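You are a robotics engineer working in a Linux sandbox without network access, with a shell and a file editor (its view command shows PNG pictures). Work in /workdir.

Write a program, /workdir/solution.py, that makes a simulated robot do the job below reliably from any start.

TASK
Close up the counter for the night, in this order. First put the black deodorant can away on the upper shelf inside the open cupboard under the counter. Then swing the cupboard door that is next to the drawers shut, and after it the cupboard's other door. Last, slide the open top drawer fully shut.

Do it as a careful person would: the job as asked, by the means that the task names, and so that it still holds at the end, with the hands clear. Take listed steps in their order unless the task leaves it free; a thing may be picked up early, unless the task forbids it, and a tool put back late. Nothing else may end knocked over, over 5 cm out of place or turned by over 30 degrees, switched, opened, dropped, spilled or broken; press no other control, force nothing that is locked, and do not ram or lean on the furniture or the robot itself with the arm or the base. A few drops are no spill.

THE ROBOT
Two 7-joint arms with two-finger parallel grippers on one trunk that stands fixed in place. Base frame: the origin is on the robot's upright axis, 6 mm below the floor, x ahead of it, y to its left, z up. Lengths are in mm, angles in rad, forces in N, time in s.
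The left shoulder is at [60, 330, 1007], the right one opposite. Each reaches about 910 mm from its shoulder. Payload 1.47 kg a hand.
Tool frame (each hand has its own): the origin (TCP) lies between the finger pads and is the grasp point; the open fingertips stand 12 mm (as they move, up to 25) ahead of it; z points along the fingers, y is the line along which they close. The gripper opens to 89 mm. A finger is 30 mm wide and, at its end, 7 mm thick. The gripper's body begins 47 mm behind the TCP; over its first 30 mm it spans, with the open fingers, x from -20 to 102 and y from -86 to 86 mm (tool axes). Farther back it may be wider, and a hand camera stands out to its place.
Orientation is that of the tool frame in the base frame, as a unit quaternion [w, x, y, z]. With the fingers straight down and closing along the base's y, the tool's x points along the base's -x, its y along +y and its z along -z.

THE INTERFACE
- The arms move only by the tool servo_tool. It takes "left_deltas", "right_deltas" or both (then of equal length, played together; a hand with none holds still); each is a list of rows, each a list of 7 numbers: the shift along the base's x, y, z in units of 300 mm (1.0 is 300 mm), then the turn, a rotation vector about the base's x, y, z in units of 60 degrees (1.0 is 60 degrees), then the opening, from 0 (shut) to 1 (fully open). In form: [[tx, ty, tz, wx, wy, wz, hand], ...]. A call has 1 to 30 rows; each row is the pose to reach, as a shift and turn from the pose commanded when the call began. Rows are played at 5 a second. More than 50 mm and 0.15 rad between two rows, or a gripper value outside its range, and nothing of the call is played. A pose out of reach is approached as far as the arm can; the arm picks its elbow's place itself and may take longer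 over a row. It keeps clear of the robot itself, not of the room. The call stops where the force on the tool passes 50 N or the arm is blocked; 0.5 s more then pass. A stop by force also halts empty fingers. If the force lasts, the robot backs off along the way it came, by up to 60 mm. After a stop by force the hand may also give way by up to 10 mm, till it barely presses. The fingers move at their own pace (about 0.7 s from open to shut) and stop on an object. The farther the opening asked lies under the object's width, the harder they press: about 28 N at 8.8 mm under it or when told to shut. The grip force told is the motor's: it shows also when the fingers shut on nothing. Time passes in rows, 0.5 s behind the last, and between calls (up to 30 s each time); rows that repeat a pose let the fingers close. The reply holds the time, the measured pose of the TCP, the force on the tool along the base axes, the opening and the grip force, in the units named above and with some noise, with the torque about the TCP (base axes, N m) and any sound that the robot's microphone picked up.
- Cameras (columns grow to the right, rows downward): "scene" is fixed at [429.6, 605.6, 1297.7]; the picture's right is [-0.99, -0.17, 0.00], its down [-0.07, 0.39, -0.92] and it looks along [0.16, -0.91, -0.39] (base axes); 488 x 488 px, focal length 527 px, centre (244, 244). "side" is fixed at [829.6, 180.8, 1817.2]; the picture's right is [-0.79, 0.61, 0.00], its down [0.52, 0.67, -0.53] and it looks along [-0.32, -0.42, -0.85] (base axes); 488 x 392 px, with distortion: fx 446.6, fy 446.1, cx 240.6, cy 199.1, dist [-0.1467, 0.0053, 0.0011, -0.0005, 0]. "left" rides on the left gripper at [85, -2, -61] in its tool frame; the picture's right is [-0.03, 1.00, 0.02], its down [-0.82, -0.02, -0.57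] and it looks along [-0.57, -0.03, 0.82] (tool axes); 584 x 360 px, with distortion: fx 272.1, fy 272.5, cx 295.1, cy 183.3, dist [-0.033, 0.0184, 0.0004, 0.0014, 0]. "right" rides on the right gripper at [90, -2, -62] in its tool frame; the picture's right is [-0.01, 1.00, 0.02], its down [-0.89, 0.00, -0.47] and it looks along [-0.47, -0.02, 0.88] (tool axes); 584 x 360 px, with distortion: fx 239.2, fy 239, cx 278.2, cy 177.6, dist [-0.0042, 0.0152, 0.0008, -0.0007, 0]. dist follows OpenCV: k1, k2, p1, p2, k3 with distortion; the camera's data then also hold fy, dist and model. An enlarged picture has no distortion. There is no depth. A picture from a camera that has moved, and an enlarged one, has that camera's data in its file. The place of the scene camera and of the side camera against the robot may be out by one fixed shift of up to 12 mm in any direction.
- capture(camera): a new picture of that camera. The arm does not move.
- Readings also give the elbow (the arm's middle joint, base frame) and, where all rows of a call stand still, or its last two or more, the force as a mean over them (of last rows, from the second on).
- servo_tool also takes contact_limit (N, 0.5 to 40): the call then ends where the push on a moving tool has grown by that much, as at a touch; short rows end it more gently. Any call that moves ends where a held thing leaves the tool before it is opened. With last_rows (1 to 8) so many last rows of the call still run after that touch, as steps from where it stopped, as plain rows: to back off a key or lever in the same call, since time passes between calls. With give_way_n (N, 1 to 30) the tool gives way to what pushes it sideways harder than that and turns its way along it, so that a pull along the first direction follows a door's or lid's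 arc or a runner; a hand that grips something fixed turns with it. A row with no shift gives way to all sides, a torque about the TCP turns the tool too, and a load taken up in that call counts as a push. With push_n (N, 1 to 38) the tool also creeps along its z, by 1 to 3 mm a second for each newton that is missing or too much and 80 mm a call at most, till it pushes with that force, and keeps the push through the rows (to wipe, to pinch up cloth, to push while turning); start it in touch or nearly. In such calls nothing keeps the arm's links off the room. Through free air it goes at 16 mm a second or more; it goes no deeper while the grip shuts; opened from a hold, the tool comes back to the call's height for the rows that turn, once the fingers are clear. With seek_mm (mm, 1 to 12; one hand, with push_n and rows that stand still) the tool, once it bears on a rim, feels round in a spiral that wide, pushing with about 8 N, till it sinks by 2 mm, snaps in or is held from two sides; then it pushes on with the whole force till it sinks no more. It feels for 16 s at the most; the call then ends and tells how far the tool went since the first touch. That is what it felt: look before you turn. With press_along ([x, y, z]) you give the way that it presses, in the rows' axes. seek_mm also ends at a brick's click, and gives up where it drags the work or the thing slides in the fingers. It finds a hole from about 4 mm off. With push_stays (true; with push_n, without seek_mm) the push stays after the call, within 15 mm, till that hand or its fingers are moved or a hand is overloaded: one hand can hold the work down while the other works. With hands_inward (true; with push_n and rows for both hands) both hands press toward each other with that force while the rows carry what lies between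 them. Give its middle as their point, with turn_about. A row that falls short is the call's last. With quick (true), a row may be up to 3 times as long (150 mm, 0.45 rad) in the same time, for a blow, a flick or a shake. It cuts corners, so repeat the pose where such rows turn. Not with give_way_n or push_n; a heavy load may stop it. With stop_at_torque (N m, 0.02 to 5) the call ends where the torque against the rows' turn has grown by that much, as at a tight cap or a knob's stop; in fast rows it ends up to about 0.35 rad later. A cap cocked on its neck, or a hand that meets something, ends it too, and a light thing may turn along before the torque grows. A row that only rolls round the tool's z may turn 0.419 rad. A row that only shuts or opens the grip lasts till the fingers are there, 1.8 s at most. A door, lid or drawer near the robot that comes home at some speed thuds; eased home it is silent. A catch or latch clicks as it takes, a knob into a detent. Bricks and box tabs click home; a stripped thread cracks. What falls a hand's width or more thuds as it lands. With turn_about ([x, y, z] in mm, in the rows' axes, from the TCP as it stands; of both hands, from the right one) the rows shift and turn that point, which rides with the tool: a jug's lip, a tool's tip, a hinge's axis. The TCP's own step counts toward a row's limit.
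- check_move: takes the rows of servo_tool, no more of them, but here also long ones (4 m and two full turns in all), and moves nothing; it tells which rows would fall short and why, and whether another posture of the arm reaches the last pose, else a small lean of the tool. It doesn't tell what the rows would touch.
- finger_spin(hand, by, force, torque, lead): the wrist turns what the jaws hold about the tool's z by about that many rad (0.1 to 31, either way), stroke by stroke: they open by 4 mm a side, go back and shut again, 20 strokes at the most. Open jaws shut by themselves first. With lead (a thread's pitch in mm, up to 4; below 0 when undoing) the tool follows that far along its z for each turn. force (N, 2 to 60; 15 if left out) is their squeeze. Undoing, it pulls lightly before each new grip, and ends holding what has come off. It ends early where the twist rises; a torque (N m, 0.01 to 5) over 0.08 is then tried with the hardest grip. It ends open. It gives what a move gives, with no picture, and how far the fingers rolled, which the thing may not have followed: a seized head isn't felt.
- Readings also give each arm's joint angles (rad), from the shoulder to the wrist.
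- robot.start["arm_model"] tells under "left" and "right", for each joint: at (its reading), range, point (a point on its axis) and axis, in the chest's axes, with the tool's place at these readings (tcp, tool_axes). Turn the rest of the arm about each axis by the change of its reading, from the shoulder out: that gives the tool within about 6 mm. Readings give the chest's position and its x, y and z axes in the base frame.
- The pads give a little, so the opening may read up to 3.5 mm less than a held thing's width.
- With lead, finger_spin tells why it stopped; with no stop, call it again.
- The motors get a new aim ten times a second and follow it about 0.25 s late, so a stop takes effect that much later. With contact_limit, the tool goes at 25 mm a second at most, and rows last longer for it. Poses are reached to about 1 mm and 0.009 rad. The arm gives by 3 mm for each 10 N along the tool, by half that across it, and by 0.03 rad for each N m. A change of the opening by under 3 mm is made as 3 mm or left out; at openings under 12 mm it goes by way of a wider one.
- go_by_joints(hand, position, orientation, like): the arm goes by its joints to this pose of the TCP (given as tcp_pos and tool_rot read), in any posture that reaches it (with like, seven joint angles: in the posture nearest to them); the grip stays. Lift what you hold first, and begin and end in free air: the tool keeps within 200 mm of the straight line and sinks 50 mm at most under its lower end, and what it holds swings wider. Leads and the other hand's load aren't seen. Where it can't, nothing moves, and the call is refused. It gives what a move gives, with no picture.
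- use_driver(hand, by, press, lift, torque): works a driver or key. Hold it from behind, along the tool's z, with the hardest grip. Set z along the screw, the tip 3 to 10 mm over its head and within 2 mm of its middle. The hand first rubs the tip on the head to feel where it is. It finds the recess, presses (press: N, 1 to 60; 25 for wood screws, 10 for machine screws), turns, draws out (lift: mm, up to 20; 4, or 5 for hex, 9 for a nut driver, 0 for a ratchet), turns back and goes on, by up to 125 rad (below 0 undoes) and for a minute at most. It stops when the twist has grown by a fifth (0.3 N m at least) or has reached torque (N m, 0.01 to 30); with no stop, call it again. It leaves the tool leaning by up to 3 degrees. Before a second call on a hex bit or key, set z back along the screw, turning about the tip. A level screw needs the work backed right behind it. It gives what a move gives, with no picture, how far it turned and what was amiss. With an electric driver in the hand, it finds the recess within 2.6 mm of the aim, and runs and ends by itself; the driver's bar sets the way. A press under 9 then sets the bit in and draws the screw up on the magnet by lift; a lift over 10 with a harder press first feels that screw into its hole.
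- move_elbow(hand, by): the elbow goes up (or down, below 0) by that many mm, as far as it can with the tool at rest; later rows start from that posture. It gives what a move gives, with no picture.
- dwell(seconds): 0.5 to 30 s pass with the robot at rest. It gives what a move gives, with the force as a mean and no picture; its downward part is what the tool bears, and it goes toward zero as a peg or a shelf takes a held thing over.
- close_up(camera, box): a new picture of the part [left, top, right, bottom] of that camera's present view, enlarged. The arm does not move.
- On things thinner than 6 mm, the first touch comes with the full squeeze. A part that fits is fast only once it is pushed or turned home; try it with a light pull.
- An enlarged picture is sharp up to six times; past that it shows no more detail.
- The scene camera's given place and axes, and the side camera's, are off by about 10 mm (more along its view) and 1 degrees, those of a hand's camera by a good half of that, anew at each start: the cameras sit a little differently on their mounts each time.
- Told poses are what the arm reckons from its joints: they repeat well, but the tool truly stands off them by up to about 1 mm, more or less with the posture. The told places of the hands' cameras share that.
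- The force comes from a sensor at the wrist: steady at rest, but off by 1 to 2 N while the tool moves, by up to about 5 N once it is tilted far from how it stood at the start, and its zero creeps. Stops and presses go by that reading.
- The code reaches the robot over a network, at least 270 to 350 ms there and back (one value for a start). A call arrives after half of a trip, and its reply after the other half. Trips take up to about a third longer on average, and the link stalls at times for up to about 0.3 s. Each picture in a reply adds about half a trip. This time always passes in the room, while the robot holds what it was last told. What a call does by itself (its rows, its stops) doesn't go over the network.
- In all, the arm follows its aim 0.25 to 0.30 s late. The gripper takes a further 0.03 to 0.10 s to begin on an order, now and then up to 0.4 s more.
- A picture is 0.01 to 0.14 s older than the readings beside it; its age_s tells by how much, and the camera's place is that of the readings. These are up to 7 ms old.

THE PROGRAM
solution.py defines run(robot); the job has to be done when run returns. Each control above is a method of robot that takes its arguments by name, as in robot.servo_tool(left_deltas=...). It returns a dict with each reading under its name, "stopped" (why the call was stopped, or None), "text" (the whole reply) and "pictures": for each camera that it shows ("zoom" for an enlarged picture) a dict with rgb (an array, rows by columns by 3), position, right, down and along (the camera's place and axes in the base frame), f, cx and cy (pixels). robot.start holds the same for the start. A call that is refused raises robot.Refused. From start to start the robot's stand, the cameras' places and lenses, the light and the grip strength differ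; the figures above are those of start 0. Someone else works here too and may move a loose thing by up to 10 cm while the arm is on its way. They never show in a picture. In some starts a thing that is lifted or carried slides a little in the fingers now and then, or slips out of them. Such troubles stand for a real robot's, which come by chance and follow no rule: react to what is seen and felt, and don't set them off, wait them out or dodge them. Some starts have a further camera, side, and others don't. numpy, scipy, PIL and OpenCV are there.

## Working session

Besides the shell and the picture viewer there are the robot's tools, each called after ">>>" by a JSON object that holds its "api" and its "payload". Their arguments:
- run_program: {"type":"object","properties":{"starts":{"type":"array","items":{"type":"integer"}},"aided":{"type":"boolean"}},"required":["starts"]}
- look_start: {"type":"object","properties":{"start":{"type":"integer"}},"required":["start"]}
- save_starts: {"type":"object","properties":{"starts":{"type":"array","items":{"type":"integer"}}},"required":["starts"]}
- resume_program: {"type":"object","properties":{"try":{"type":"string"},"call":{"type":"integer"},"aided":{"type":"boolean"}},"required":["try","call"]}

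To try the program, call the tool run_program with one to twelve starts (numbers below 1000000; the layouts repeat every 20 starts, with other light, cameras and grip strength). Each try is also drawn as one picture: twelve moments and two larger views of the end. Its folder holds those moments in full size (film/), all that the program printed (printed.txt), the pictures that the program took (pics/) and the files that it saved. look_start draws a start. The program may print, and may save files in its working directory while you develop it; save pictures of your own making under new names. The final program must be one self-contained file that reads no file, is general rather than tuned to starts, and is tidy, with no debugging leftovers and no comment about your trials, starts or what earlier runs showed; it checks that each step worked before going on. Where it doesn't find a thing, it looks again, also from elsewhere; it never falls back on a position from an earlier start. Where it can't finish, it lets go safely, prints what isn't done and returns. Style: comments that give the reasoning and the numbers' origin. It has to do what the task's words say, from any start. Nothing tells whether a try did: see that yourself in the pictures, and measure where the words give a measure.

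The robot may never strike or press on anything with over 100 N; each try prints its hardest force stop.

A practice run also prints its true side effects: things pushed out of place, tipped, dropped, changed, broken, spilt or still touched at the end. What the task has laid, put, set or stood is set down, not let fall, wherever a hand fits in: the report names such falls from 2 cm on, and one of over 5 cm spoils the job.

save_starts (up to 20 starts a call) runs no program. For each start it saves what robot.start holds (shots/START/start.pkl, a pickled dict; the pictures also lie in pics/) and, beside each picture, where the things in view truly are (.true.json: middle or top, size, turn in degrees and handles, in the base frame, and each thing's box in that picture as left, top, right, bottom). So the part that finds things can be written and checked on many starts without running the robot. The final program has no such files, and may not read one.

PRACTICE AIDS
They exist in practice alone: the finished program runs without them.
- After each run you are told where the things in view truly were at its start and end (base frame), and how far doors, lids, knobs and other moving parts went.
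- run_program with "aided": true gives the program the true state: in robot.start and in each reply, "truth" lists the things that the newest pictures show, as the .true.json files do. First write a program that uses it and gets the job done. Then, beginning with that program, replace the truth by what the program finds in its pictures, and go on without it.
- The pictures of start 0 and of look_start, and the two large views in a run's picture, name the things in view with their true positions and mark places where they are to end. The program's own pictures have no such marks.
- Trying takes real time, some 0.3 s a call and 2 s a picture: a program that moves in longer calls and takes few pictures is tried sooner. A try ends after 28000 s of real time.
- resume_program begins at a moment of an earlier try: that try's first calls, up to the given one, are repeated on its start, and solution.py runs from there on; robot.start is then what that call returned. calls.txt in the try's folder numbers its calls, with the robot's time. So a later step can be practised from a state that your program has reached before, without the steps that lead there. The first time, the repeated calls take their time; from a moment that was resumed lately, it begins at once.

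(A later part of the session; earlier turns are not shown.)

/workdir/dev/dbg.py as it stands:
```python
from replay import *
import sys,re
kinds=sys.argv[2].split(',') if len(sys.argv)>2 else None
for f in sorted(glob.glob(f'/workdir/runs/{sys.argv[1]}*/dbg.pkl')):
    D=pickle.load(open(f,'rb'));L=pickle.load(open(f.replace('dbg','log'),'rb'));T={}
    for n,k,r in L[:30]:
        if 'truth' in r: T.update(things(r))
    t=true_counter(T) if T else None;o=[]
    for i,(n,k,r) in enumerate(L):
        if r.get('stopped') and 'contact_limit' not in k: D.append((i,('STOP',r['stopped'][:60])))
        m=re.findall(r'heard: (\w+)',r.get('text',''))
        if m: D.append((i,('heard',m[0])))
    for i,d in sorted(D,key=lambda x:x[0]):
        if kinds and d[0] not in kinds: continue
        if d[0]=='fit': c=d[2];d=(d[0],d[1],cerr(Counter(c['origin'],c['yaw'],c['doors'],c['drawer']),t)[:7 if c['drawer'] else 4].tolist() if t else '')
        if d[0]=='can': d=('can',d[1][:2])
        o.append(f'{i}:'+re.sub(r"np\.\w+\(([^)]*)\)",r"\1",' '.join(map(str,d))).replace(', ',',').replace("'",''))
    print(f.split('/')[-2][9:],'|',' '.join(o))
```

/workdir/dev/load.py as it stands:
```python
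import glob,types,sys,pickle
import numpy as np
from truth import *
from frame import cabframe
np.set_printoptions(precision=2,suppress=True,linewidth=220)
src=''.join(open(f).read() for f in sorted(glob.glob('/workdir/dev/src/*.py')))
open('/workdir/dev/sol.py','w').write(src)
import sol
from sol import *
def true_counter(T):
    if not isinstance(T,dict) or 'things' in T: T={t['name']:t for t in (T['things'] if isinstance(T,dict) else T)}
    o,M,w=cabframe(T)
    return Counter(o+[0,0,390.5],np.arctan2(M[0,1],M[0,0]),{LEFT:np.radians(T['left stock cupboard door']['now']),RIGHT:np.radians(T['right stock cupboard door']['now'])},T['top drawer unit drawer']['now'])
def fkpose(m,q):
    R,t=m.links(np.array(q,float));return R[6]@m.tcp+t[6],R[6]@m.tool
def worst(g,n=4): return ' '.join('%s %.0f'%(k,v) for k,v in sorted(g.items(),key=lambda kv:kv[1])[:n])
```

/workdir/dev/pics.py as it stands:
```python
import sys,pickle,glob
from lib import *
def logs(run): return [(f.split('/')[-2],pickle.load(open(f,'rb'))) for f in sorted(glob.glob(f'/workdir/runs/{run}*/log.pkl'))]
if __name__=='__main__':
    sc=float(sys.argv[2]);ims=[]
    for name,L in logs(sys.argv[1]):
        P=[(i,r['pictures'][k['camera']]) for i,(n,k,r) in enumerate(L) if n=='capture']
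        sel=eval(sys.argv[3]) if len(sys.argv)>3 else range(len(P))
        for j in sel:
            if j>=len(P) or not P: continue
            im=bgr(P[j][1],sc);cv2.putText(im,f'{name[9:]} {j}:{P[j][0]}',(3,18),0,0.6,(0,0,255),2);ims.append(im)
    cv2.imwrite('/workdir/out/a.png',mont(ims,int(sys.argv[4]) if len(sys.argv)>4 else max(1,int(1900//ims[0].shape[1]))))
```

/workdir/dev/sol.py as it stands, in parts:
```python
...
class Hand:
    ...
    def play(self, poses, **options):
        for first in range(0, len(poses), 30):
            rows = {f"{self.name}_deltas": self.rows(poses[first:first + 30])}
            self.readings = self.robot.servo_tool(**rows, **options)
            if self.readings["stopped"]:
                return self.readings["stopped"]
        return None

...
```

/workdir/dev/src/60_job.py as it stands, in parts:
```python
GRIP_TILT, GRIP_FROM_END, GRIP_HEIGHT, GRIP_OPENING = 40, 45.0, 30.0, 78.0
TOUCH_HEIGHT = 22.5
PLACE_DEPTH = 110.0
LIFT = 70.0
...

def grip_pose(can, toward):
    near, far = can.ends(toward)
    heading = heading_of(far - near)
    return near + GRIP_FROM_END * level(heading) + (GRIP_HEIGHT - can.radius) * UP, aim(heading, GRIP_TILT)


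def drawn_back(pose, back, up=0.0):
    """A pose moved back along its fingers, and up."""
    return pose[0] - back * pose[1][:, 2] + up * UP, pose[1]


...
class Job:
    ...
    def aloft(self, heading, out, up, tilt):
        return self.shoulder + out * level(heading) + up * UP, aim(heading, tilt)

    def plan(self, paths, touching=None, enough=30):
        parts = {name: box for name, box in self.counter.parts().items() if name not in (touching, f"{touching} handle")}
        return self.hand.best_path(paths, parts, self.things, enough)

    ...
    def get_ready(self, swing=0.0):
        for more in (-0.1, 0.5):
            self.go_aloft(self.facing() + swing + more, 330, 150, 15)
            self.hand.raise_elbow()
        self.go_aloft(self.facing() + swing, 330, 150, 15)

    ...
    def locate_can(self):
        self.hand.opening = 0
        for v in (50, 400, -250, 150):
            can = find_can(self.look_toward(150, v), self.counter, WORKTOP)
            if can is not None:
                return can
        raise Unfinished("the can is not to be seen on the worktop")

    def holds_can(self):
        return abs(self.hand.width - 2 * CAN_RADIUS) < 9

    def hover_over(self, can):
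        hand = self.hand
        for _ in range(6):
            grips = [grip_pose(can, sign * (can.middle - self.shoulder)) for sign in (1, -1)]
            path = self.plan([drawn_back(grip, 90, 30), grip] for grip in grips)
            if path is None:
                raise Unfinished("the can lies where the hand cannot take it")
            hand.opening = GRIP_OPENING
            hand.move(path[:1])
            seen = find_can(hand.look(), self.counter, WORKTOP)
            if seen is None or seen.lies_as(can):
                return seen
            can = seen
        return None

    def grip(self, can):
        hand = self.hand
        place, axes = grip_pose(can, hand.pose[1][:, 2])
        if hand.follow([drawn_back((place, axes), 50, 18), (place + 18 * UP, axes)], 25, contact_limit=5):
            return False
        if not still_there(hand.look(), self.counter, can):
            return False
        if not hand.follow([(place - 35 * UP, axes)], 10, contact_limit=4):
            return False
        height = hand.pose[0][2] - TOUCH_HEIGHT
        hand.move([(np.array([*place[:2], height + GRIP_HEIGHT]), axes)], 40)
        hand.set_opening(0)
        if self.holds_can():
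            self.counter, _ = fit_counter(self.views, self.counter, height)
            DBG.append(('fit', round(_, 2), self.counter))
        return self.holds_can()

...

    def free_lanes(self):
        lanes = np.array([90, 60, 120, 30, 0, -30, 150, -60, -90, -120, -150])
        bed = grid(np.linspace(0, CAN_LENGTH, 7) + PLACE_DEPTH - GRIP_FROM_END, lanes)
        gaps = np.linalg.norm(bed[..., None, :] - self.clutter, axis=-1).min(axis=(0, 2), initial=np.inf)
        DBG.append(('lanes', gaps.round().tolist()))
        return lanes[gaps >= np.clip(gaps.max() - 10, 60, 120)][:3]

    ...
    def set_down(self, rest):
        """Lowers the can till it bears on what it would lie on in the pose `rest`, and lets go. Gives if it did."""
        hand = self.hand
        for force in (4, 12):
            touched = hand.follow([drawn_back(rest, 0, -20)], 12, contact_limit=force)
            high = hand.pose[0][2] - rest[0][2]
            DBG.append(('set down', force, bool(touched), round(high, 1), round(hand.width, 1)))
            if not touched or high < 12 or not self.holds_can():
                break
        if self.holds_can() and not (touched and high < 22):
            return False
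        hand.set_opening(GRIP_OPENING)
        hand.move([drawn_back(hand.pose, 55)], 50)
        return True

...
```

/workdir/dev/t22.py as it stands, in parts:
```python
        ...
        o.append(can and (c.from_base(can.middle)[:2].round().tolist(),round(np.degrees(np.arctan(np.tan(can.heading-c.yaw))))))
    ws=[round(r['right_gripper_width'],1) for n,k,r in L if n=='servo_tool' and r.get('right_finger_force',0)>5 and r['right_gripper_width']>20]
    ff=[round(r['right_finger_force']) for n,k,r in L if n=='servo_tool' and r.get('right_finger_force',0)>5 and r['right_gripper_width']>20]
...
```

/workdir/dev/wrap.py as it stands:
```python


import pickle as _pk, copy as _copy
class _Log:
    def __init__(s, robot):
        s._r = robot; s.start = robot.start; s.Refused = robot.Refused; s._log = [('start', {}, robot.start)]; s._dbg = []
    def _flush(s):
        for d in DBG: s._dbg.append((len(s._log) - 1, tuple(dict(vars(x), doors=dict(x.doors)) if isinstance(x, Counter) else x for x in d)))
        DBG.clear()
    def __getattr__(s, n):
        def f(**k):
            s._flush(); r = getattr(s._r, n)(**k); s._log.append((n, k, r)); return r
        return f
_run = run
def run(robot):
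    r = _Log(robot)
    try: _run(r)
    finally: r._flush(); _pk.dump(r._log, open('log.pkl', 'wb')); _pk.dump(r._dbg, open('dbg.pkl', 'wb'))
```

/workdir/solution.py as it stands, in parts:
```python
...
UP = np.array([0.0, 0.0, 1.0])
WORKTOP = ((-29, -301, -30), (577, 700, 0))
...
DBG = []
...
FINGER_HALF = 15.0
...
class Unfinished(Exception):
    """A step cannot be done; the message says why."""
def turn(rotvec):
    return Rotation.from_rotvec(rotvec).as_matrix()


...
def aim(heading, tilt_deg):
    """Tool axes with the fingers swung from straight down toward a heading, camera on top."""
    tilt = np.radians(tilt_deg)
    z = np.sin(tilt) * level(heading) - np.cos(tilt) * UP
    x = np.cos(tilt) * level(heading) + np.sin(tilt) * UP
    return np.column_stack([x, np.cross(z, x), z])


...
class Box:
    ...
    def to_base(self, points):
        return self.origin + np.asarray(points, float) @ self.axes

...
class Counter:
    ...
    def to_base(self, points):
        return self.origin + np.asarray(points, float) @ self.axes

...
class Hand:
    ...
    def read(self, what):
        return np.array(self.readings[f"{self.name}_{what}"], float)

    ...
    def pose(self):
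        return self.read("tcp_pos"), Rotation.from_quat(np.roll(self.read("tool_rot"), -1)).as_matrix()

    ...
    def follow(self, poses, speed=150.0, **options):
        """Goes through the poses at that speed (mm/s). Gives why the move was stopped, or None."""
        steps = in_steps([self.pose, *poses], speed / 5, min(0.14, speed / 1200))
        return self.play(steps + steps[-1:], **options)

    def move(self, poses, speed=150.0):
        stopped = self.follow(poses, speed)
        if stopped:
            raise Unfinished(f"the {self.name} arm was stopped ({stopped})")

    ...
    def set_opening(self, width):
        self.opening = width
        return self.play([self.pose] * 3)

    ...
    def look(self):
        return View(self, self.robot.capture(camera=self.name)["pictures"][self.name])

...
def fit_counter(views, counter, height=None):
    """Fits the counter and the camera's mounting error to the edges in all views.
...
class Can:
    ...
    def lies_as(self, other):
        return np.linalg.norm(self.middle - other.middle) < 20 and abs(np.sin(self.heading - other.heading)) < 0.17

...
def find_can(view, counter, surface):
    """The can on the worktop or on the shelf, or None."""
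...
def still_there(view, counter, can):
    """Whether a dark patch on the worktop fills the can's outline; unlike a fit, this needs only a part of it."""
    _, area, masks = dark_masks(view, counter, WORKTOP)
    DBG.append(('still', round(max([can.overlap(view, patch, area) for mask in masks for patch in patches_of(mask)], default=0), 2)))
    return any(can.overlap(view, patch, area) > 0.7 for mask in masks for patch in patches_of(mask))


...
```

>>> {"api": "run_program", "payload": {"starts": [75,77,82,89,84,85,86,87,90,91]}}

```text
start 75: the program ran to its end; ended at 233 s after 95 calls; force stops 0; side effects: none; picture: runs/012_start75/film.png
truly, at the start (base frame, mm): deodorant can middle [691.0, -24.0, 916.0], turned 86.0 degrees; left stock cupboard door middle [401.0, 184.0, 505.0], turned to 90.0 degrees (shut 0.0, open 108.0); right stock cupboard door middle [362.0, -398.0, 505.0], turned to 92.3 degrees (shut 0.0, open 108.0); top drawer unit drawer middle [621.0, 381.0, 774.0], slid to 150.0 (shut 0.0, open 475.0); lid middle [726.0, 404.0, 1123.0], turned -104.0 degrees
truly, at the end (base frame, mm): deodorant can middle [655.0, -31.0, 537.0], turned 86.0 degrees; left stock cupboard door middle [548.0, 34.0, 505.0], turned to -0.0 degrees (shut 0.0, open 108.0); right stock cupboard door middle [529.0, -263.0, 505.0], turned to -0.0 degrees (shut 0.0, open 108.0); top drawer unit drawer middle [771.0, 371.0, 774.0], slid to -0.0 (shut 0.0, open 475.0); lid middle [726.0, 404.0, 1123.0], turned -104.0 degrees
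truly, parts that move: left stock cupboard door turns from 0 (shut) to 108 (open) degrees: 90 at the start, -0 to 90 on the way, -0 at the end; right stock cupboard door turns from 0 (shut) to 108 (open) degrees: 92.3 at the start, 0 to 92.3 on the way, -0 at the end; top drawer unit drawer slides from 0 (shut) to 475 (open) mm: 150 at the start, 0 to 150 on the way, -0 at the end; second drawer unit drawer slides from 0 (shut) to 475 (open) mm: -0 at the start, -0 to -0 on the way, -0 at the end; third drawer unit drawer slides from 0 (shut) to 475 (open) mm: 0 at the start, 0 to 0 on the way, 0 at the end
Done: the can is on the upper shelf, and both doors and the drawer are shut.

start 77: the program ran to its end; ended at 227 s after 91 calls; force stops 0; side effects: none; picture: runs/012_start77/film.png
truly, at the start (base frame, mm): deodorant can middle [668.0, -110.0, 925.0], turned 95.0 degrees; left stock cupboard door middle [346.0, 51.0, 512.0], turned to 90.0 degrees (shut 0.0, open 108.0); right stock cupboard door middle [399.0, -524.0, 512.0], turned to 90.0 degrees (shut 0.0, open 108.0); top drawer unit drawer middle [505.0, 277.0, 782.0], slid to 179.0 (shut 0.0, open 475.0); lid middle [634.0, 319.0, 1130.0], turned -95.0 degrees
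truly, at the end (base frame, mm): deodorant can middle [633.0, -124.0, 545.0], turned 95.0 degrees; left stock cupboard door middle [516.0, -74.0, 512.0], turned to -0.0 degrees (shut 0.0, open 108.0); right stock cupboard door middle [543.0, -371.0, 512.0], turned to -0.0 degrees (shut 0.0, open 108.0); top drawer unit drawer middle [683.0, 293.0, 782.0], slid to -0.0 (shut 0.0, open 475.0); lid middle [634.0, 319.0, 1130.0], turned -95.0 degrees; drink can middle [590.0, 428.0, 959.0], turned -127.0 degrees; orange juice bottle middle [634.0, 319.0, 1017.0], turned -95.0 degrees
truly, parts that move: left stock cupboard door turns from 0 (shut) to 108 (open) degrees: 90 at the start, -0 to 90 on the way, -0 at the end; right stock cupboard door turns from 0 (shut) to 108 (open) degrees: 90 at the start, -0 to 90 on the way, -0 at the end; top drawer unit drawer slides from 0 (shut) to 475 (open) mm: 179 at the start, -0 to 179 on the way, -0 at the end; second drawer unit drawer slides from 0 (shut) to 475 (open) mm: -0 at the start, -0 to -0 on the way, -0 at the end; third drawer unit drawer slides from 0 (shut) to 475 (open) mm: 0 at the start, 0 to 0 on the way, 0 at the end
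Done: the can is on the upper shelf, and both doors and the drawer are shut.

start 82: the program ran to its end; ended at 225 s after 92 calls; force stops 0; side effects: none; picture: runs/012_start82/film.png
truly, at the start (base frame, mm): deodorant can middle [665.0, -17.0, 933.0], turned 94.0 degrees; left stock cupboard door middle [351.0, 133.0, 520.0], turned to 83.0 degrees (shut 0.0, open 108.0); right stock cupboard door middle [386.0, -431.0, 520.0], turned to 92.2 degrees (shut 0.0, open 108.0); top drawer unit drawer middle [541.0, 375.0, 790.0], slid to 150.0 (shut 0.0, open 475.0); lid middle [642.0, 412.0, 1138.0], turned -96.0 degrees; orange juice bottle middle [642.0, 412.0, 1026.0], turned -96.0 degrees; deodorant cap middle [713.0, -14.0, 933.0], turned 94.0 degrees
truly, at the end (base frame, mm): deodorant can middle [630.0, -29.0, 553.0], turned 94.0 degrees; left stock cupboard door middle [514.0, 22.0, 520.0], turned to -0.0 degrees (shut 0.0, open 108.0); right stock cupboard door middle [534.0, -275.0, 520.0], turned to -0.0 degrees (shut 0.0, open 108.0); top drawer unit drawer middle [690.0, 385.0, 790.0], slid to -0.0 (shut 0.0, open 475.0); lid middle [642.0, 412.0, 1138.0], turned -96.0 degrees; orange juice bottle middle [642.0, 412.0, 1026.0], turned -96.0 degrees; drink can middle [597.0, 505.0, 965.0], turned -49.0 degrees
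truly, parts that move: left stock cupboard door turns from 0 (shut) to 108 (open) degrees: 83 at the start, -0 to 83 on the way, -0 at the end; right stock cupboard door turns from 0 (shut) to 108 (open) degrees: 92.2 at the start, -0 to 92.2 on the way, -0 at the end; top drawer unit drawer slides from 0 (shut) to 475 (open) mm: 150 at the start, -0 to 150 on the way, -0 at the end; second drawer unit drawer slides from 0 (shut) to 475 (open) mm: -0 at the start, -0 to -0 on the way, -0 at the end; third drawer unit drawer slides from 0 (shut) to 475 (open) mm: 0 at the start, 0 to 0 on the way, 0 at the end
Done: the can is on the upper shelf, and both doors and the drawer are shut.

start 89: the program ran to its end; ended at 226 s after 92 calls; force stops 0; side effects: none; picture: runs/012_start89/film.png
truly, at the start (base frame, mm): deodorant can middle [655.0, -48.0, 918.0], turned 92.0 degrees; left stock cupboard door middle [345.0, 128.0, 506.0], turned to 90.0 degrees (shut 0.0, open 108.0); right stock cupboard door middle [369.0, -449.0, 506.0], turned to 90.0 degrees (shut 0.0, open 108.0); top drawer unit drawer middle [543.0, 347.0, 776.0], slid to 150.0 (shut 0.0, open 475.0); lid middle [645.0, 382.0, 1124.0], turned -98.0 degrees
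truly, at the end (base frame, mm): deodorant can middle [617.0, -58.0, 538.0], turned 92.0 degrees; left stock cupboard door middle [508.0, -6.0, 506.0], turned to -0.0 degrees (shut 0.0, open 108.0); right stock cupboard door middle [520.0, -303.0, 506.0], turned to -0.0 degrees (shut 0.0, open 108.0); top drawer unit drawer middle [693.0, 354.0, 776.0], slid to -0.0 (shut 0.0, open 475.0); lid middle [645.0, 382.0, 1124.0], turned -98.0 degrees; orange juice bottle middle [645.0, 382.0, 1012.0], turned -98.0 degrees; drink can middle [600.0, 474.0, 950.0], turned -113.0 degrees
truly, parts that move: left stock cupboard door turns from 0 (shut) to 108 (open) degrees: 90 at the start, -0 to 90 on the way, -0 at the end; right stock cupboard door turns from 0 (shut) to 108 (open) degrees: 90 at the start, -0 to 90 on the way, -0 at the end; top drawer unit drawer slides from 0 (shut) to 475 (open) mm: 150 at the start, -0 to 150 on the way, -0 at the end; second drawer unit drawer slides from 0 (shut) to 475 (open) mm: -0 at the start, -0 to -0 on the way, -0 at the end; third drawer unit drawer slides from 0 (shut) to 475 (open) mm: 0 at the start, 0 to 0 on the way, 0 at the end
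Done: the can is on the upper shelf, and both doors and the drawer are shut.

start 84: the program ran to its end; ended at 228 s after 91 calls; force stops 0; side effects: none; picture: runs/012_start84/film.png
truly, at the start (base frame, mm): deodorant can middle [576.0, -693.0, 919.0], turned 51.0 degrees; top stock cupboard shelf top [623.0, -859.0, 515.0], turned -129.0 degrees; left stock cupboard door middle [455.0, -355.0, 506.0], turned to 90.0 degrees (shut 0.0, open 108.0); right stock cupboard door middle [95.0, -806.0, 506.0], turned to 90.0 degrees (shut 0.0, open 108.0); top drawer unit drawer middle [738.0, -311.0, 776.0], slid to 163.8 (shut 0.0, open 475.0); measuring jug middle [400.0, -954.0, 967.0], turned -125.0 degrees
truly, at the end (base frame, mm): deodorant can middle [563.0, -652.0, 539.0], turned 51.0 degrees; top stock cupboard shelf top [623.0, -859.0, 515.0], turned -129.0 degrees; left stock cupboard door middle [491.0, -562.0, 506.0], turned to -0.0 degrees (shut 0.0, open 108.0); right stock cupboard door middle [305.0, -795.0, 506.0], turned to -0.0 degrees (shut 0.0, open 108.0); top drawer unit drawer middle [866.0, -413.0, 776.0], slid to -0.0 (shut 0.0, open 475.0); lid middle [849.0, -360.0, 1124.0], turned -139.0 degrees
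truly, parts that move: left stock cupboard door turns from 0 (shut) to 108 (open) degrees: 90 at the start, -0 to 90 on the way, -0 at the end; right stock cupboard door turns from 0 (shut) to 108 (open) degrees: 90 at the start, 0 to 90 on the way, -0 at the end; top drawer unit drawer slides from 0 (shut) to 475 (open) mm: 163.8 at the start, -0 to 163.8 on the way, -0 at the end; second drawer unit drawer slides from 0 (shut) to 475 (open) mm: -0 at the start, -0 to -0 on the way, -0 at the end; third drawer unit drawer slides from 0 (shut) to 475 (open) mm: 0 at the start, 0 to 0 on the way, 0 at the end
Done: the can is on the upper shelf, and both doors and the drawer are shut.

start 85: the program ran to its end; ended at 229 s after 91 calls; force stops 0; side effects: none; picture: runs/012_start85/film.png
truly, at the start (base frame, mm): deodorant can middle [718.0, -254.0, 922.0], turned 86.0 degrees; left stock cupboard door middle [425.0, -45.0, 509.0], turned to 90.0 degrees (shut 0.0, open 108.0); right stock cupboard door middle [385.0, -638.0, 509.0], turned to 96.5 degrees (shut 0.0, open 108.0); top drawer unit drawer middle [646.0, 151.0, 778.0], slid to 150.0 (shut 0.0, open 475.0); lid middle [751.0, 174.0, 1127.0], turned -104.0 degrees; orange juice bottle middle [751.0, 174.0, 1014.0], turned -104.0 degrees
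truly, at the end (base frame, mm): deodorant can middle [681.0, -266.0, 542.0], turned 86.0 degrees; left stock cupboard door middle [573.0, -196.0, 509.0], turned to -0.0 degrees (shut 0.0, open 108.0); right stock cupboard door middle [552.0, -493.0, 509.0], turned to -0.0 degrees (shut 0.0, open 108.0); top drawer unit drawer middle [796.0, 141.0, 778.0], slid to -0.0 (shut 0.0, open 475.0)
truly, parts that move: left stock cupboard door turns from 0 (shut) to 108 (open) degrees: 90 at the start, -0 to 90 on the way, -0 at the end; right stock cupboard door turns from 0 (shut) to 108 (open) degrees: 96.5 at the start, -0 to 96.5 on the way, -0 at the end; top drawer unit drawer slides from 0 (shut) to 475 (open) mm: 150 at the start, -0 to 150 on the way, -0 at the end; second drawer unit drawer slides from 0 (shut) to 475 (open) mm: -0 at the start, -0 to -0 on the way, -0 at the end; third drawer unit drawer slides from 0 (shut) to 475 (open) mm: 0 at the start, 0 to 0 on the way, 0 at the end
Done: the can is on the upper shelf, and both doors and the drawer are shut.

start 86: the program ran to its end; ended at 227 s after 92 calls; force stops 0; side effects: none; picture: runs/012_start86/film.png
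truly, at the start (base frame, mm): deodorant can middle [701.0, -231.0, 915.0], turned 88.0 degrees; left stock cupboard door middle [403.0, -33.0, 503.0], turned to 90.0 degrees (shut 0.0, open 108.0); right stock cupboard door middle [384.0, -617.0, 503.0], turned to 92.5 degrees (shut 0.0, open 108.0); top drawer unit drawer middle [582.0, 173.0, 773.0], slid to 185.1 (shut 0.0, open 475.0); measuring jug middle [762.0, -494.0, 964.0], turned -24.0 degrees; deodorant cap middle [748.0, -233.0, 915.0], turned 88.0 degrees
truly, at the end (base frame, mm): deodorant can middle [662.0, -240.0, 535.0], turned 88.0 degrees; left stock cupboard door middle [556.0, -178.0, 503.0], turned to -0.0 degrees (shut 0.0, open 108.0); right stock cupboard door middle [547.0, -475.0, 503.0], turned to -0.0 degrees (shut 0.0, open 108.0); top drawer unit drawer middle [767.0, 167.0, 773.0], slid to -0.0 (shut 0.0, open 475.0)
truly, parts that move: left stock cupboard door turns from 0 (shut) to 108 (open) degrees: 90 at the start, -0 to 90 on the way, -0 at the end; right stock cupboard door turns from 0 (shut) to 108 (open) degrees: 92.5 at the start, 0 to 92.5 on the way, -0 at the end; top drawer unit drawer slides from 0 (shut) to 475 (open) mm: 185.1 at the start, -0 to 185.1 on the way, -0 at the end; second drawer unit drawer slides from 0 (shut) to 475 (open) mm: -0 at the start, -0 to -0 on the way, -0 at the end; third drawer unit drawer slides from 0 (shut) to 475 (open) mm: 0 at the start, 0 to 0 on the way, 0 at the end
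Done: the can is on the upper shelf, and both doors and the drawer are shut.

start 87: the program ran to its end; ended at 217 s after 91 calls; force stops 0; side effects: none; picture: runs/012_start87/film.png
truly, at the start (base frame, mm): deodorant can middle [651.0, -112.0, 926.0], turned 93.0 degrees; left stock cupboard door middle [337.0, 61.0, 514.0], turned to 90.0 degrees (shut 0.0, open 108.0); right stock cupboard door middle [367.0, -535.0, 514.0], turned to 97.5 degrees (shut 0.0, open 108.0); top drawer unit drawer middle [534.0, 283.0, 784.0], slid to 150.0 (shut 0.0, open 475.0); measuring jug middle [631.0, -381.0, 975.0], turned -23.0 degrees; lid middle [635.0, 318.0, 1132.0], turned -97.0 degrees
truly, at the end (base frame, mm): deodorant can middle [615.0, -122.0, 546.0], turned 93.0 degrees; left stock cupboard door middle [502.0, -71.0, 514.0], turned to -0.0 degrees (shut 0.0, open 108.0); right stock cupboard door middle [517.0, -368.0, 514.0], turned to -0.0 degrees (shut 0.0, open 108.0); top drawer unit drawer middle [683.0, 290.0, 784.0], slid to -0.0 (shut 0.0, open 475.0); lid middle [635.0, 318.0, 1132.0], turned -97.0 degrees; drink can middle [582.0, 404.0, 960.0], turned -111.0 degrees; orange juice bottle middle [635.0, 318.0, 1019.0], turned -97.0 degrees
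truly, parts that move: left stock cupboard door turns from 0 (shut) to 108 (open) degrees: 90 at the start, -0 to 90 on the way, -0 at the end; right stock cupboard door turns from 0 (shut) to 108 (open) degrees: 97.5 at the start, 0 to 97.5 on the way, -0 at the end; top drawer unit drawer slides from 0 (shut) to 475 (open) mm: 150 at the start, -0 to 150 on the way, -0 at the end; second drawer unit drawer slides from 0 (shut) to 475 (open) mm: -0 at the start, -0 to -0 on the way, -0 at the end; third drawer unit drawer slides from 0 (shut) to 475 (open) mm: 0 at the start, 0 to 0 on the way, 0 at the end
Done: the can is on the upper shelf, and both doors and the drawer are shut.

start 90: the program ran to its end; ended at 220 s after 91 calls; force stops 0; side effects: none; picture: runs/012_start90/film.png
truly, at the start (base frame, mm): deodorant can middle [669.0, -70.0, 916.0], turned 92.0 degrees; left stock cupboard door middle [361.0, 109.0, 505.0], turned to 90.0 degrees (shut 0.0, open 108.0); right stock cupboard door middle [380.0, -462.0, 505.0], turned to 87.6 degrees (shut 0.0, open 108.0); top drawer unit drawer middle [562.0, 327.0, 774.0], slid to 150.0 (shut 0.0, open 475.0); lid middle [664.0, 360.0, 1123.0], turned -98.0 degrees; measuring jug middle [689.0, -352.0, 966.0], turned -70.0 degrees; orange juice bottle middle [664.0, 360.0, 1010.0], turned -98.0 degrees; deodorant cap middle [715.0, -69.0, 916.0], turned 92.0 degrees
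truly, at the end (base frame, mm): deodorant can middle [636.0, -81.0, 536.0], turned 91.0 degrees; left stock cupboard door middle [523.0, -26.0, 505.0], turned to -0.0 degrees (shut 0.0, open 108.0); right stock cupboard door middle [532.0, -323.0, 505.0], turned to -0.0 degrees (shut 0.0, open 108.0); top drawer unit drawer middle [712.0, 331.0, 774.0], slid to -0.0 (shut 0.0, open 475.0); lid middle [664.0, 360.0, 1123.0], turned -98.0 degrees
truly, parts that move: left stock cupboard door turns from 0 (shut) to 108 (open) degrees: 90 at the start, -0 to 90 on the way, -0 at the end; right stock cupboard door turns from 0 (shut) to 108 (open) degrees: 87.6 at the start, -0 to 87.6 on the way, -0 at the end; top drawer unit drawer slides from 0 (shut) to 475 (open) mm: 150 at the start, -0 to 150 on the way, -0 at the end; second drawer unit drawer slides from 0 (shut) to 475 (open) mm: -0 at the start, -0 to -0 on the way, -0 at the end; third drawer unit drawer slides from 0 (shut) to 475 (open) mm: 0 at the start, 0 to 0 on the way, 0 at the end
Done: the can is on the upper shelf, and both doors and the drawer are shut.

start 91: the program ran to its end; ended at 220 s after 91 calls; force stops 0; side effects: none; picture: runs/012_start91/film.png
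truly, at the start (base frame, mm): deodorant can middle [691.0, -257.0, 926.0], turned 84.0 degrees; left stock cupboard door middle [407.0, -36.0, 513.0], turned to 90.0 degrees (shut 0.0, open 108.0); right stock cupboard door middle [343.0, -618.0, 513.0], turned to 93.1 degrees (shut 0.0, open 108.0); top drawer unit drawer middle [636.0, 151.0, 782.0], slid to 150.0 (shut 0.0, open 475.0); measuring jug middle [726.0, -501.0, 974.0], turned -52.0 degrees
truly, at the end (base frame, mm): deodorant can middle [657.0, -264.0, 546.0], turned 84.0 degrees; left stock cupboard door middle [548.0, -193.0, 513.0], turned to -0.0 degrees (shut 0.0, open 108.0); right stock cupboard door middle [516.0, -488.0, 513.0], turned to -0.0 degrees (shut 0.0, open 108.0); top drawer unit drawer middle [785.0, 135.0, 782.0], slid to -0.0 (shut 0.0, open 475.0)
truly, parts that move: left stock cupboard door turns from 0 (shut) to 108 (open) degrees: 90 at the start, -0 to 90 on the way, -0 at the end; right stock cupboard door turns from 0 (shut) to 108 (open) degrees: 93.1 at the start, 0 to 93.1 on the way, -0 at the end; top drawer unit drawer slides from 0 (shut) to 475 (open) mm: 150 at the start, 0 to 150 on the way, -0 at the end; second drawer unit drawer slides from 0 (shut) to 475 (open) mm: -0 at the start, -0 to -0 on the way, -0 at the end; third drawer unit drawer slides from 0 (shut) to 475 (open) mm: 0 at the start, 0 to 0 on the way, 0 at the end
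Done: the can is on the upper shelf, and both doors and the drawer are shut.
```

```bash
cd /workdir/dev; cat > stats.py <<'E'
from replay import *
import sys,re
for f in sorted(glob.glob(f'/workdir/runs/{sys.argv[1]}*/dbg.pkl')):
    D=pickle.load(open(f,'rb'));L=pickle.load(open(f.replace('dbg','log'),'rb'))
    g=lambda k:[d[1:] for i,d in D if d[0]==k]
    ws=[round(r['right_gripper_width'],1) for n,k,r in L if n=='servo_tool' and r.get('right_finger_force',0)>5 and r['right_gripper_width']>20]
    st=[(i,r['stopped'][:70]) for i,(n,k,r) in enumerate(L) if r.get('stopped') and k.get('contact_limit',5)==5]
    hd=[m for n,k,r in L for m in re.findall(r'heard: (\w+)',r.get('text',''))]
    o=[f.split('/')[-2][9:],'fit',min(d[0] for d in g('fit')),'door',[d[0] for d in g('door')],'drw',[d[0] for d in g('drawer')],'can',[d[0][0] if d[0] else None for d in g('can')],g('at')[1][0] if len(g('at'))>1 else'','ov',[d[0] for d in g('still')],
       'dw',round(max(ws)-min(ws),1) if ws else None,'set',[d[2] for d in g('set down')],'room',[d[0] for d in g('path')][1:],'press',[d[2] for d in g('press')],st or '',[h for h in hd if h!='click'] or '']
    print(re.sub(r"np\.\w+\(([^)]*)\)",r"\1",' '.join(map(str,o))).replace(', ',',').replace('0.','.'))
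E
python stats.py 012; python stats.py 011 | grep -o '^.. \|ov.*set [^ ]*' | tr '\n' ' '; python pics.py "012_start[78][45]" 0.6 "[2,-2]" 6
```

```text
75 fit .92 door [.96,.6,.96,.6,.95,.6,.31,.3] drw [.99,.99,.99,.39] can [2.3,.8,.9] [159.0,99.0] ov [.9] dw .0 set [-.3] room [90,54,44,19,20,20] press [-.3,-.3,.0]  
77 fit .87 door [.92,.95,.27,.27] drw [.99,.37] can [1.6,.6,1.1] [164.0,10.0] ov [.96] dw .0 set [-.6] room [89,54,32,19,20,20] press [-.7,-.7,-.4]  
82 fit .96 door [.99,.84,.21,.28] drw [.99,.39] can [1.9,.7,.5] [161.0,101.0] ov [.95] dw .0 set [-.2] room [94,54,38,20,16,20] press [-.9,-1.0,-.3]  
84 fit .88 door [.94,.98,.15,.28] drw [.98,.29] can [1.5,1.0,.6] [162.0,97.0] ov [.93] dw .0 set [-.3] room [104,54,31,15,18,20] press [-.5,-.4,-.8]  
85 fit .91 door [.97,.98,.2,.28] drw [1.0,.32] can [1.6,1.0,.8] [164.0,98.0] ov [.94] dw .4 set [3.5] room [93,54,30,17,18,20] press [-1.9,-1.8,-2.1]  
86 fit .91 door [.9,.97,.15,.23] drw [.99,.35] can [1.6,.4,1.5] [162.0,98.0] ov [.92] dw .0 set [-.1] room [87,54,30,16,18,20] press [-.7,-.9,-.0]  
87 fit .94 door [.98,.95,.18,.27] drw [1.0,.37] can [1.7,1.0,.9] [161.0,98.0] ov [.89] dw .0 set [-.7] room [65,54,34,19,14,20] press [-3.4,-2.5,-4.5]  
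89 fit .92 door [.96,.72,.23,.31] drw [1.0,.44] can [1.4,.8,1.4] [16.0,98.0] ov [.94] dw .0 set [-.7] room [80,54,37,20,14,16] press [-1.1,-.8,-1.5]  
90 fit .97 door [.99,.76,.2,.2] drw [1.0,.38] can [2.1,.9,.9] [158.0,10.0] ov [.91] dw .0 set [-.2] room [91,54,36,20,14,20] press [-.6,-.7,-.5]  
91 fit .97 door [.93,.81,.17,.29] drw [.99,.38] can [1.8,.9,.7] [162.0,10.0] ov [.97] dw .0 set [-.7] room [76,54,31,17,14,20] press [-.3,-.6,.1]  
65  ov [.93] dw .0 set [.4] 69  ov [.93] dw .0 set [.6] 75  ov [.9] dw .0 set [-.4] 76  ov [.91] dw .0 set [-.5] 77  ov [.96] dw .0 set [-.5] 78  ov [.96] dw .0 set [-.4] 79  ov [.94] dw .0 set [-.3] 80  ov [.94] dw .0 set [.3] 81  ov [.97] dw .0 set [.1] 82  ov [.95] dw .0 set [-.1] 83  ov [.93] dw .0 set [.2] 89  ov [.95] dw .4 set [5.0] 
```

View /workdir/out/a.png

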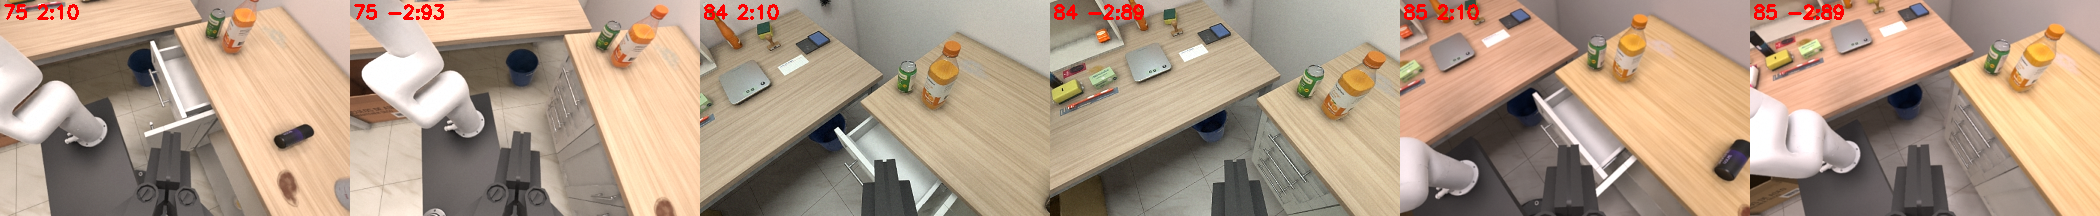

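```bash
cd /workdir/dev; sed -i 's/;setpose(j,tr\[-1\])$/\n            if tr is None: o+="L";continue\n            setpose(j,tr[-1])/' t28.py; time python t28.py
```

```text
76 G...... ....... GG....G ......l GG..... .....l. GG..... 
78 G...... ....... GG....G .....ll GG..... ....lcc GG..... 
79 G...... ....... GG....G .....ll GG..... .....c. GG..... 
80 G...... ....... GG....G .....ll GG..... ....ccc GGG...L 
81 G.....l ....... GG...lG ...lccc GG..... llllccG GGL.... 
83 ....... ....... G.....G .....c. G...... ll..cCl GG..... 
75 lG....l ......c GGL...G C....cC GGG.... CllllcC GGGG..G 
77 G...... ....CCC GG....G ......l GG..... ....cC. GG..... 
82 GG..... ....... GG....G G....lc GG..... .....lc GGG...L 
84 ....... ....... G.....G .....l. ....... ....lc. GG..... 
85 ....... ....... GG....G ....llG G...... ...ccc. GG..... 
86 ....... ....... GG....G .....lc G...... ....lc. GG..... 
87 ....... ....... GG....G ....lcc .G..... ...ccc. GG..... 
89 ....... .....c. GG....G ......l .G..... .....CC GGG.... 
90 ....... ....... GG....G ....lcc GG..... ...ccCC GGG.... 
91 ......l .....C. GG....G ....lc. ....... lll.lcl GG..... 
real	0m57.743s
user	1m52.667s
sys	0m0.277s
```

```bash
cd /workdir/dev; python - <<'E'
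p='src/60_job.py';s=open(p).read()
s=s.replace("TOUCH_HEIGHT = 22.5\n","OPEN_TIP_AHEAD = 16.8\n")
s=s.replace("def grip_pose(can, toward):","def grip_pose(can, toward, tilt):").replace("* UP, aim(heading, GRIP_TILT)","* UP, aim(heading, tilt)")
a=s.index("    def hover_over(");b=s.index("    def free_lanes")
s=s[:a]+'''    def hover_over(self, can, tilt):
        hand = self.hand
        for _ in range(4):
            grips = [grip_pose(can, sign * (can.middle - self.shoulder), tilt) for sign in (1, -1)]
            path = self.plan([drawn_back(grip, 90, 30), grip, drawn_back(grip, 0, LIFT)] for grip in grips)
            if path is None:
                break
            hand.opening = GRIP_OPENING
            hand.move(path[:1])
            seen = find_can(hand.look(), self.counter, WORKTOP)
            if seen is None or seen.lies_as(can):
                return seen
            can = seen
        return None

    def grip(self, can, tilt):
        hand = self.hand
        place, axes = grip_pose(can, hand.pose[1][:, 0], tilt)
        if hand.follow([drawn_back((place, axes), 50, 18), (place + 18 * UP, axes)], 25, contact_limit=5):
            return False
        if not still_there(hand.look(), self.counter, can):
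            return False
        if not hand.follow([(place - 35 * UP, axes)], 10, contact_limit=4):
            return False
        height = (hand.pose[0] + axes @ [-FINGER_HALF, 0, OPEN_TIP_AHEAD])[2]
        DBG.append(('touch', tilt, round(height, 1)))
        hand.move([(np.array([*place[:2], height + GRIP_HEIGHT]), axes)], 40)
        hand.set_opening(0)
        if self.holds_can():
            self.counter, _ = fit_counter(self.views, self.counter, height)
            DBG.append(('fit', round(_, 2), self.counter))
        return self.holds_can()

    def lay_lengthwise(self):
        hand, counter = self.hand, self.counter
        rests = [(counter.to_base([140, v, GRIP_HEIGHT]), aim(counter.yaw, 0)) for v in (100, 200, 0)]
        path = self.plan([drawn_back(rest, 0, LIFT), drawn_back(rest, 0, 30), rest] for rest in rests)
        if path is not None:
            hand.follow(path[:-1], 100)
        if not self.set_down(path[-1] if path else drawn_back(hand.pose, 0, -LIFT)):
            raise Unfinished("the can could not be laid down")

    def pick_up(self):
        hand = self.hand
        can = self.locate_can()
        crosswise = abs(np.sin(can.heading - self.counter.yaw)) > 0.6
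        tilt = 0 if crosswise else GRIP_TILT
        self.get_ready()
        can = self.hover_over(can, tilt)
        if can is None:
            return False
        if not self.grip(can, tilt):
            hand.set_opening(GRIP_OPENING)
            hand.move([drawn_back(hand.pose, 60, 60)], 80)
            return False
        hand.follow([drawn_back(hand.pose, 0, LIFT)], 80)
        if crosswise and self.holds_can():
            self.lay_lengthwise()
        return self.holds_can()

'''+s[b:]
open(p,'w').write(s)
E
cat > hook.py <<'E'

_carry = Job.carry_in
def _test_carry(self):
    if getattr(self, '_done', False): return _carry(self)
    self._done = True
    k = int(round(self.hand.first_view.focal[0] * 10)) % 997
    case = CASES[k % len(CASES)] if not isinstance(CASES, dict) else min(CASES.items(), key=lambda kv: abs(kv[0] - self.hand.first_view.focal[0]))[1]
    print('case', case)
    hand, c = self.hand, self.counter
    if case[0] == 'shelf':
        f = hand.follow
        def g(poses, speed=150.0, **o):
            hand.follow = f
            f([*poses[:-1], (poses[-1][0] + case[1] * c.axes[0], poses[-1][1])], speed)
            hand.set_opening(70); hand.move([drawn_back(hand.pose, 10, 10)]); hand.set_opening(0)
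            return 'lost'
        hand.follow = g
        return _carry(self)
    du, dv, a, h = case
    p, R = hand.pose
    q = (p + du * c.axes[0] + dv * c.axes[1], turn(np.radians(a) * UP) @ R)
    hand.move([q, drawn_back(q, 0, h - LIFT)], 80)
    hand.set_opening(78); hand.move([drawn_back(hand.pose, 50, 50)])
    return False
Job.carry_in = _test_carry
E
(cat src/*.py hook.py; echo "CASES={284:(0,-60,55,3),309:(30,40,-50,3),290:(0,0,0,70),247:(-60,-70,25,40),301:('shelf',0),276:('shelf',-50)}"; cat wrap.py) > ../solution.py; python dbg.py "01[12]" can >/dev/null; python - <<'E'
import glob,pickle
print([d[1] for f in sorted(glob.glob('/workdir/runs/01[12]*/dbg.pkl')) for i,d in [x for x in pickle.load(open(f,'rb')) if x[1][0]=='can'][:2] if len(d[1])>2])
E
```

```text
[[2.1, 2.3, 2.6]]
```

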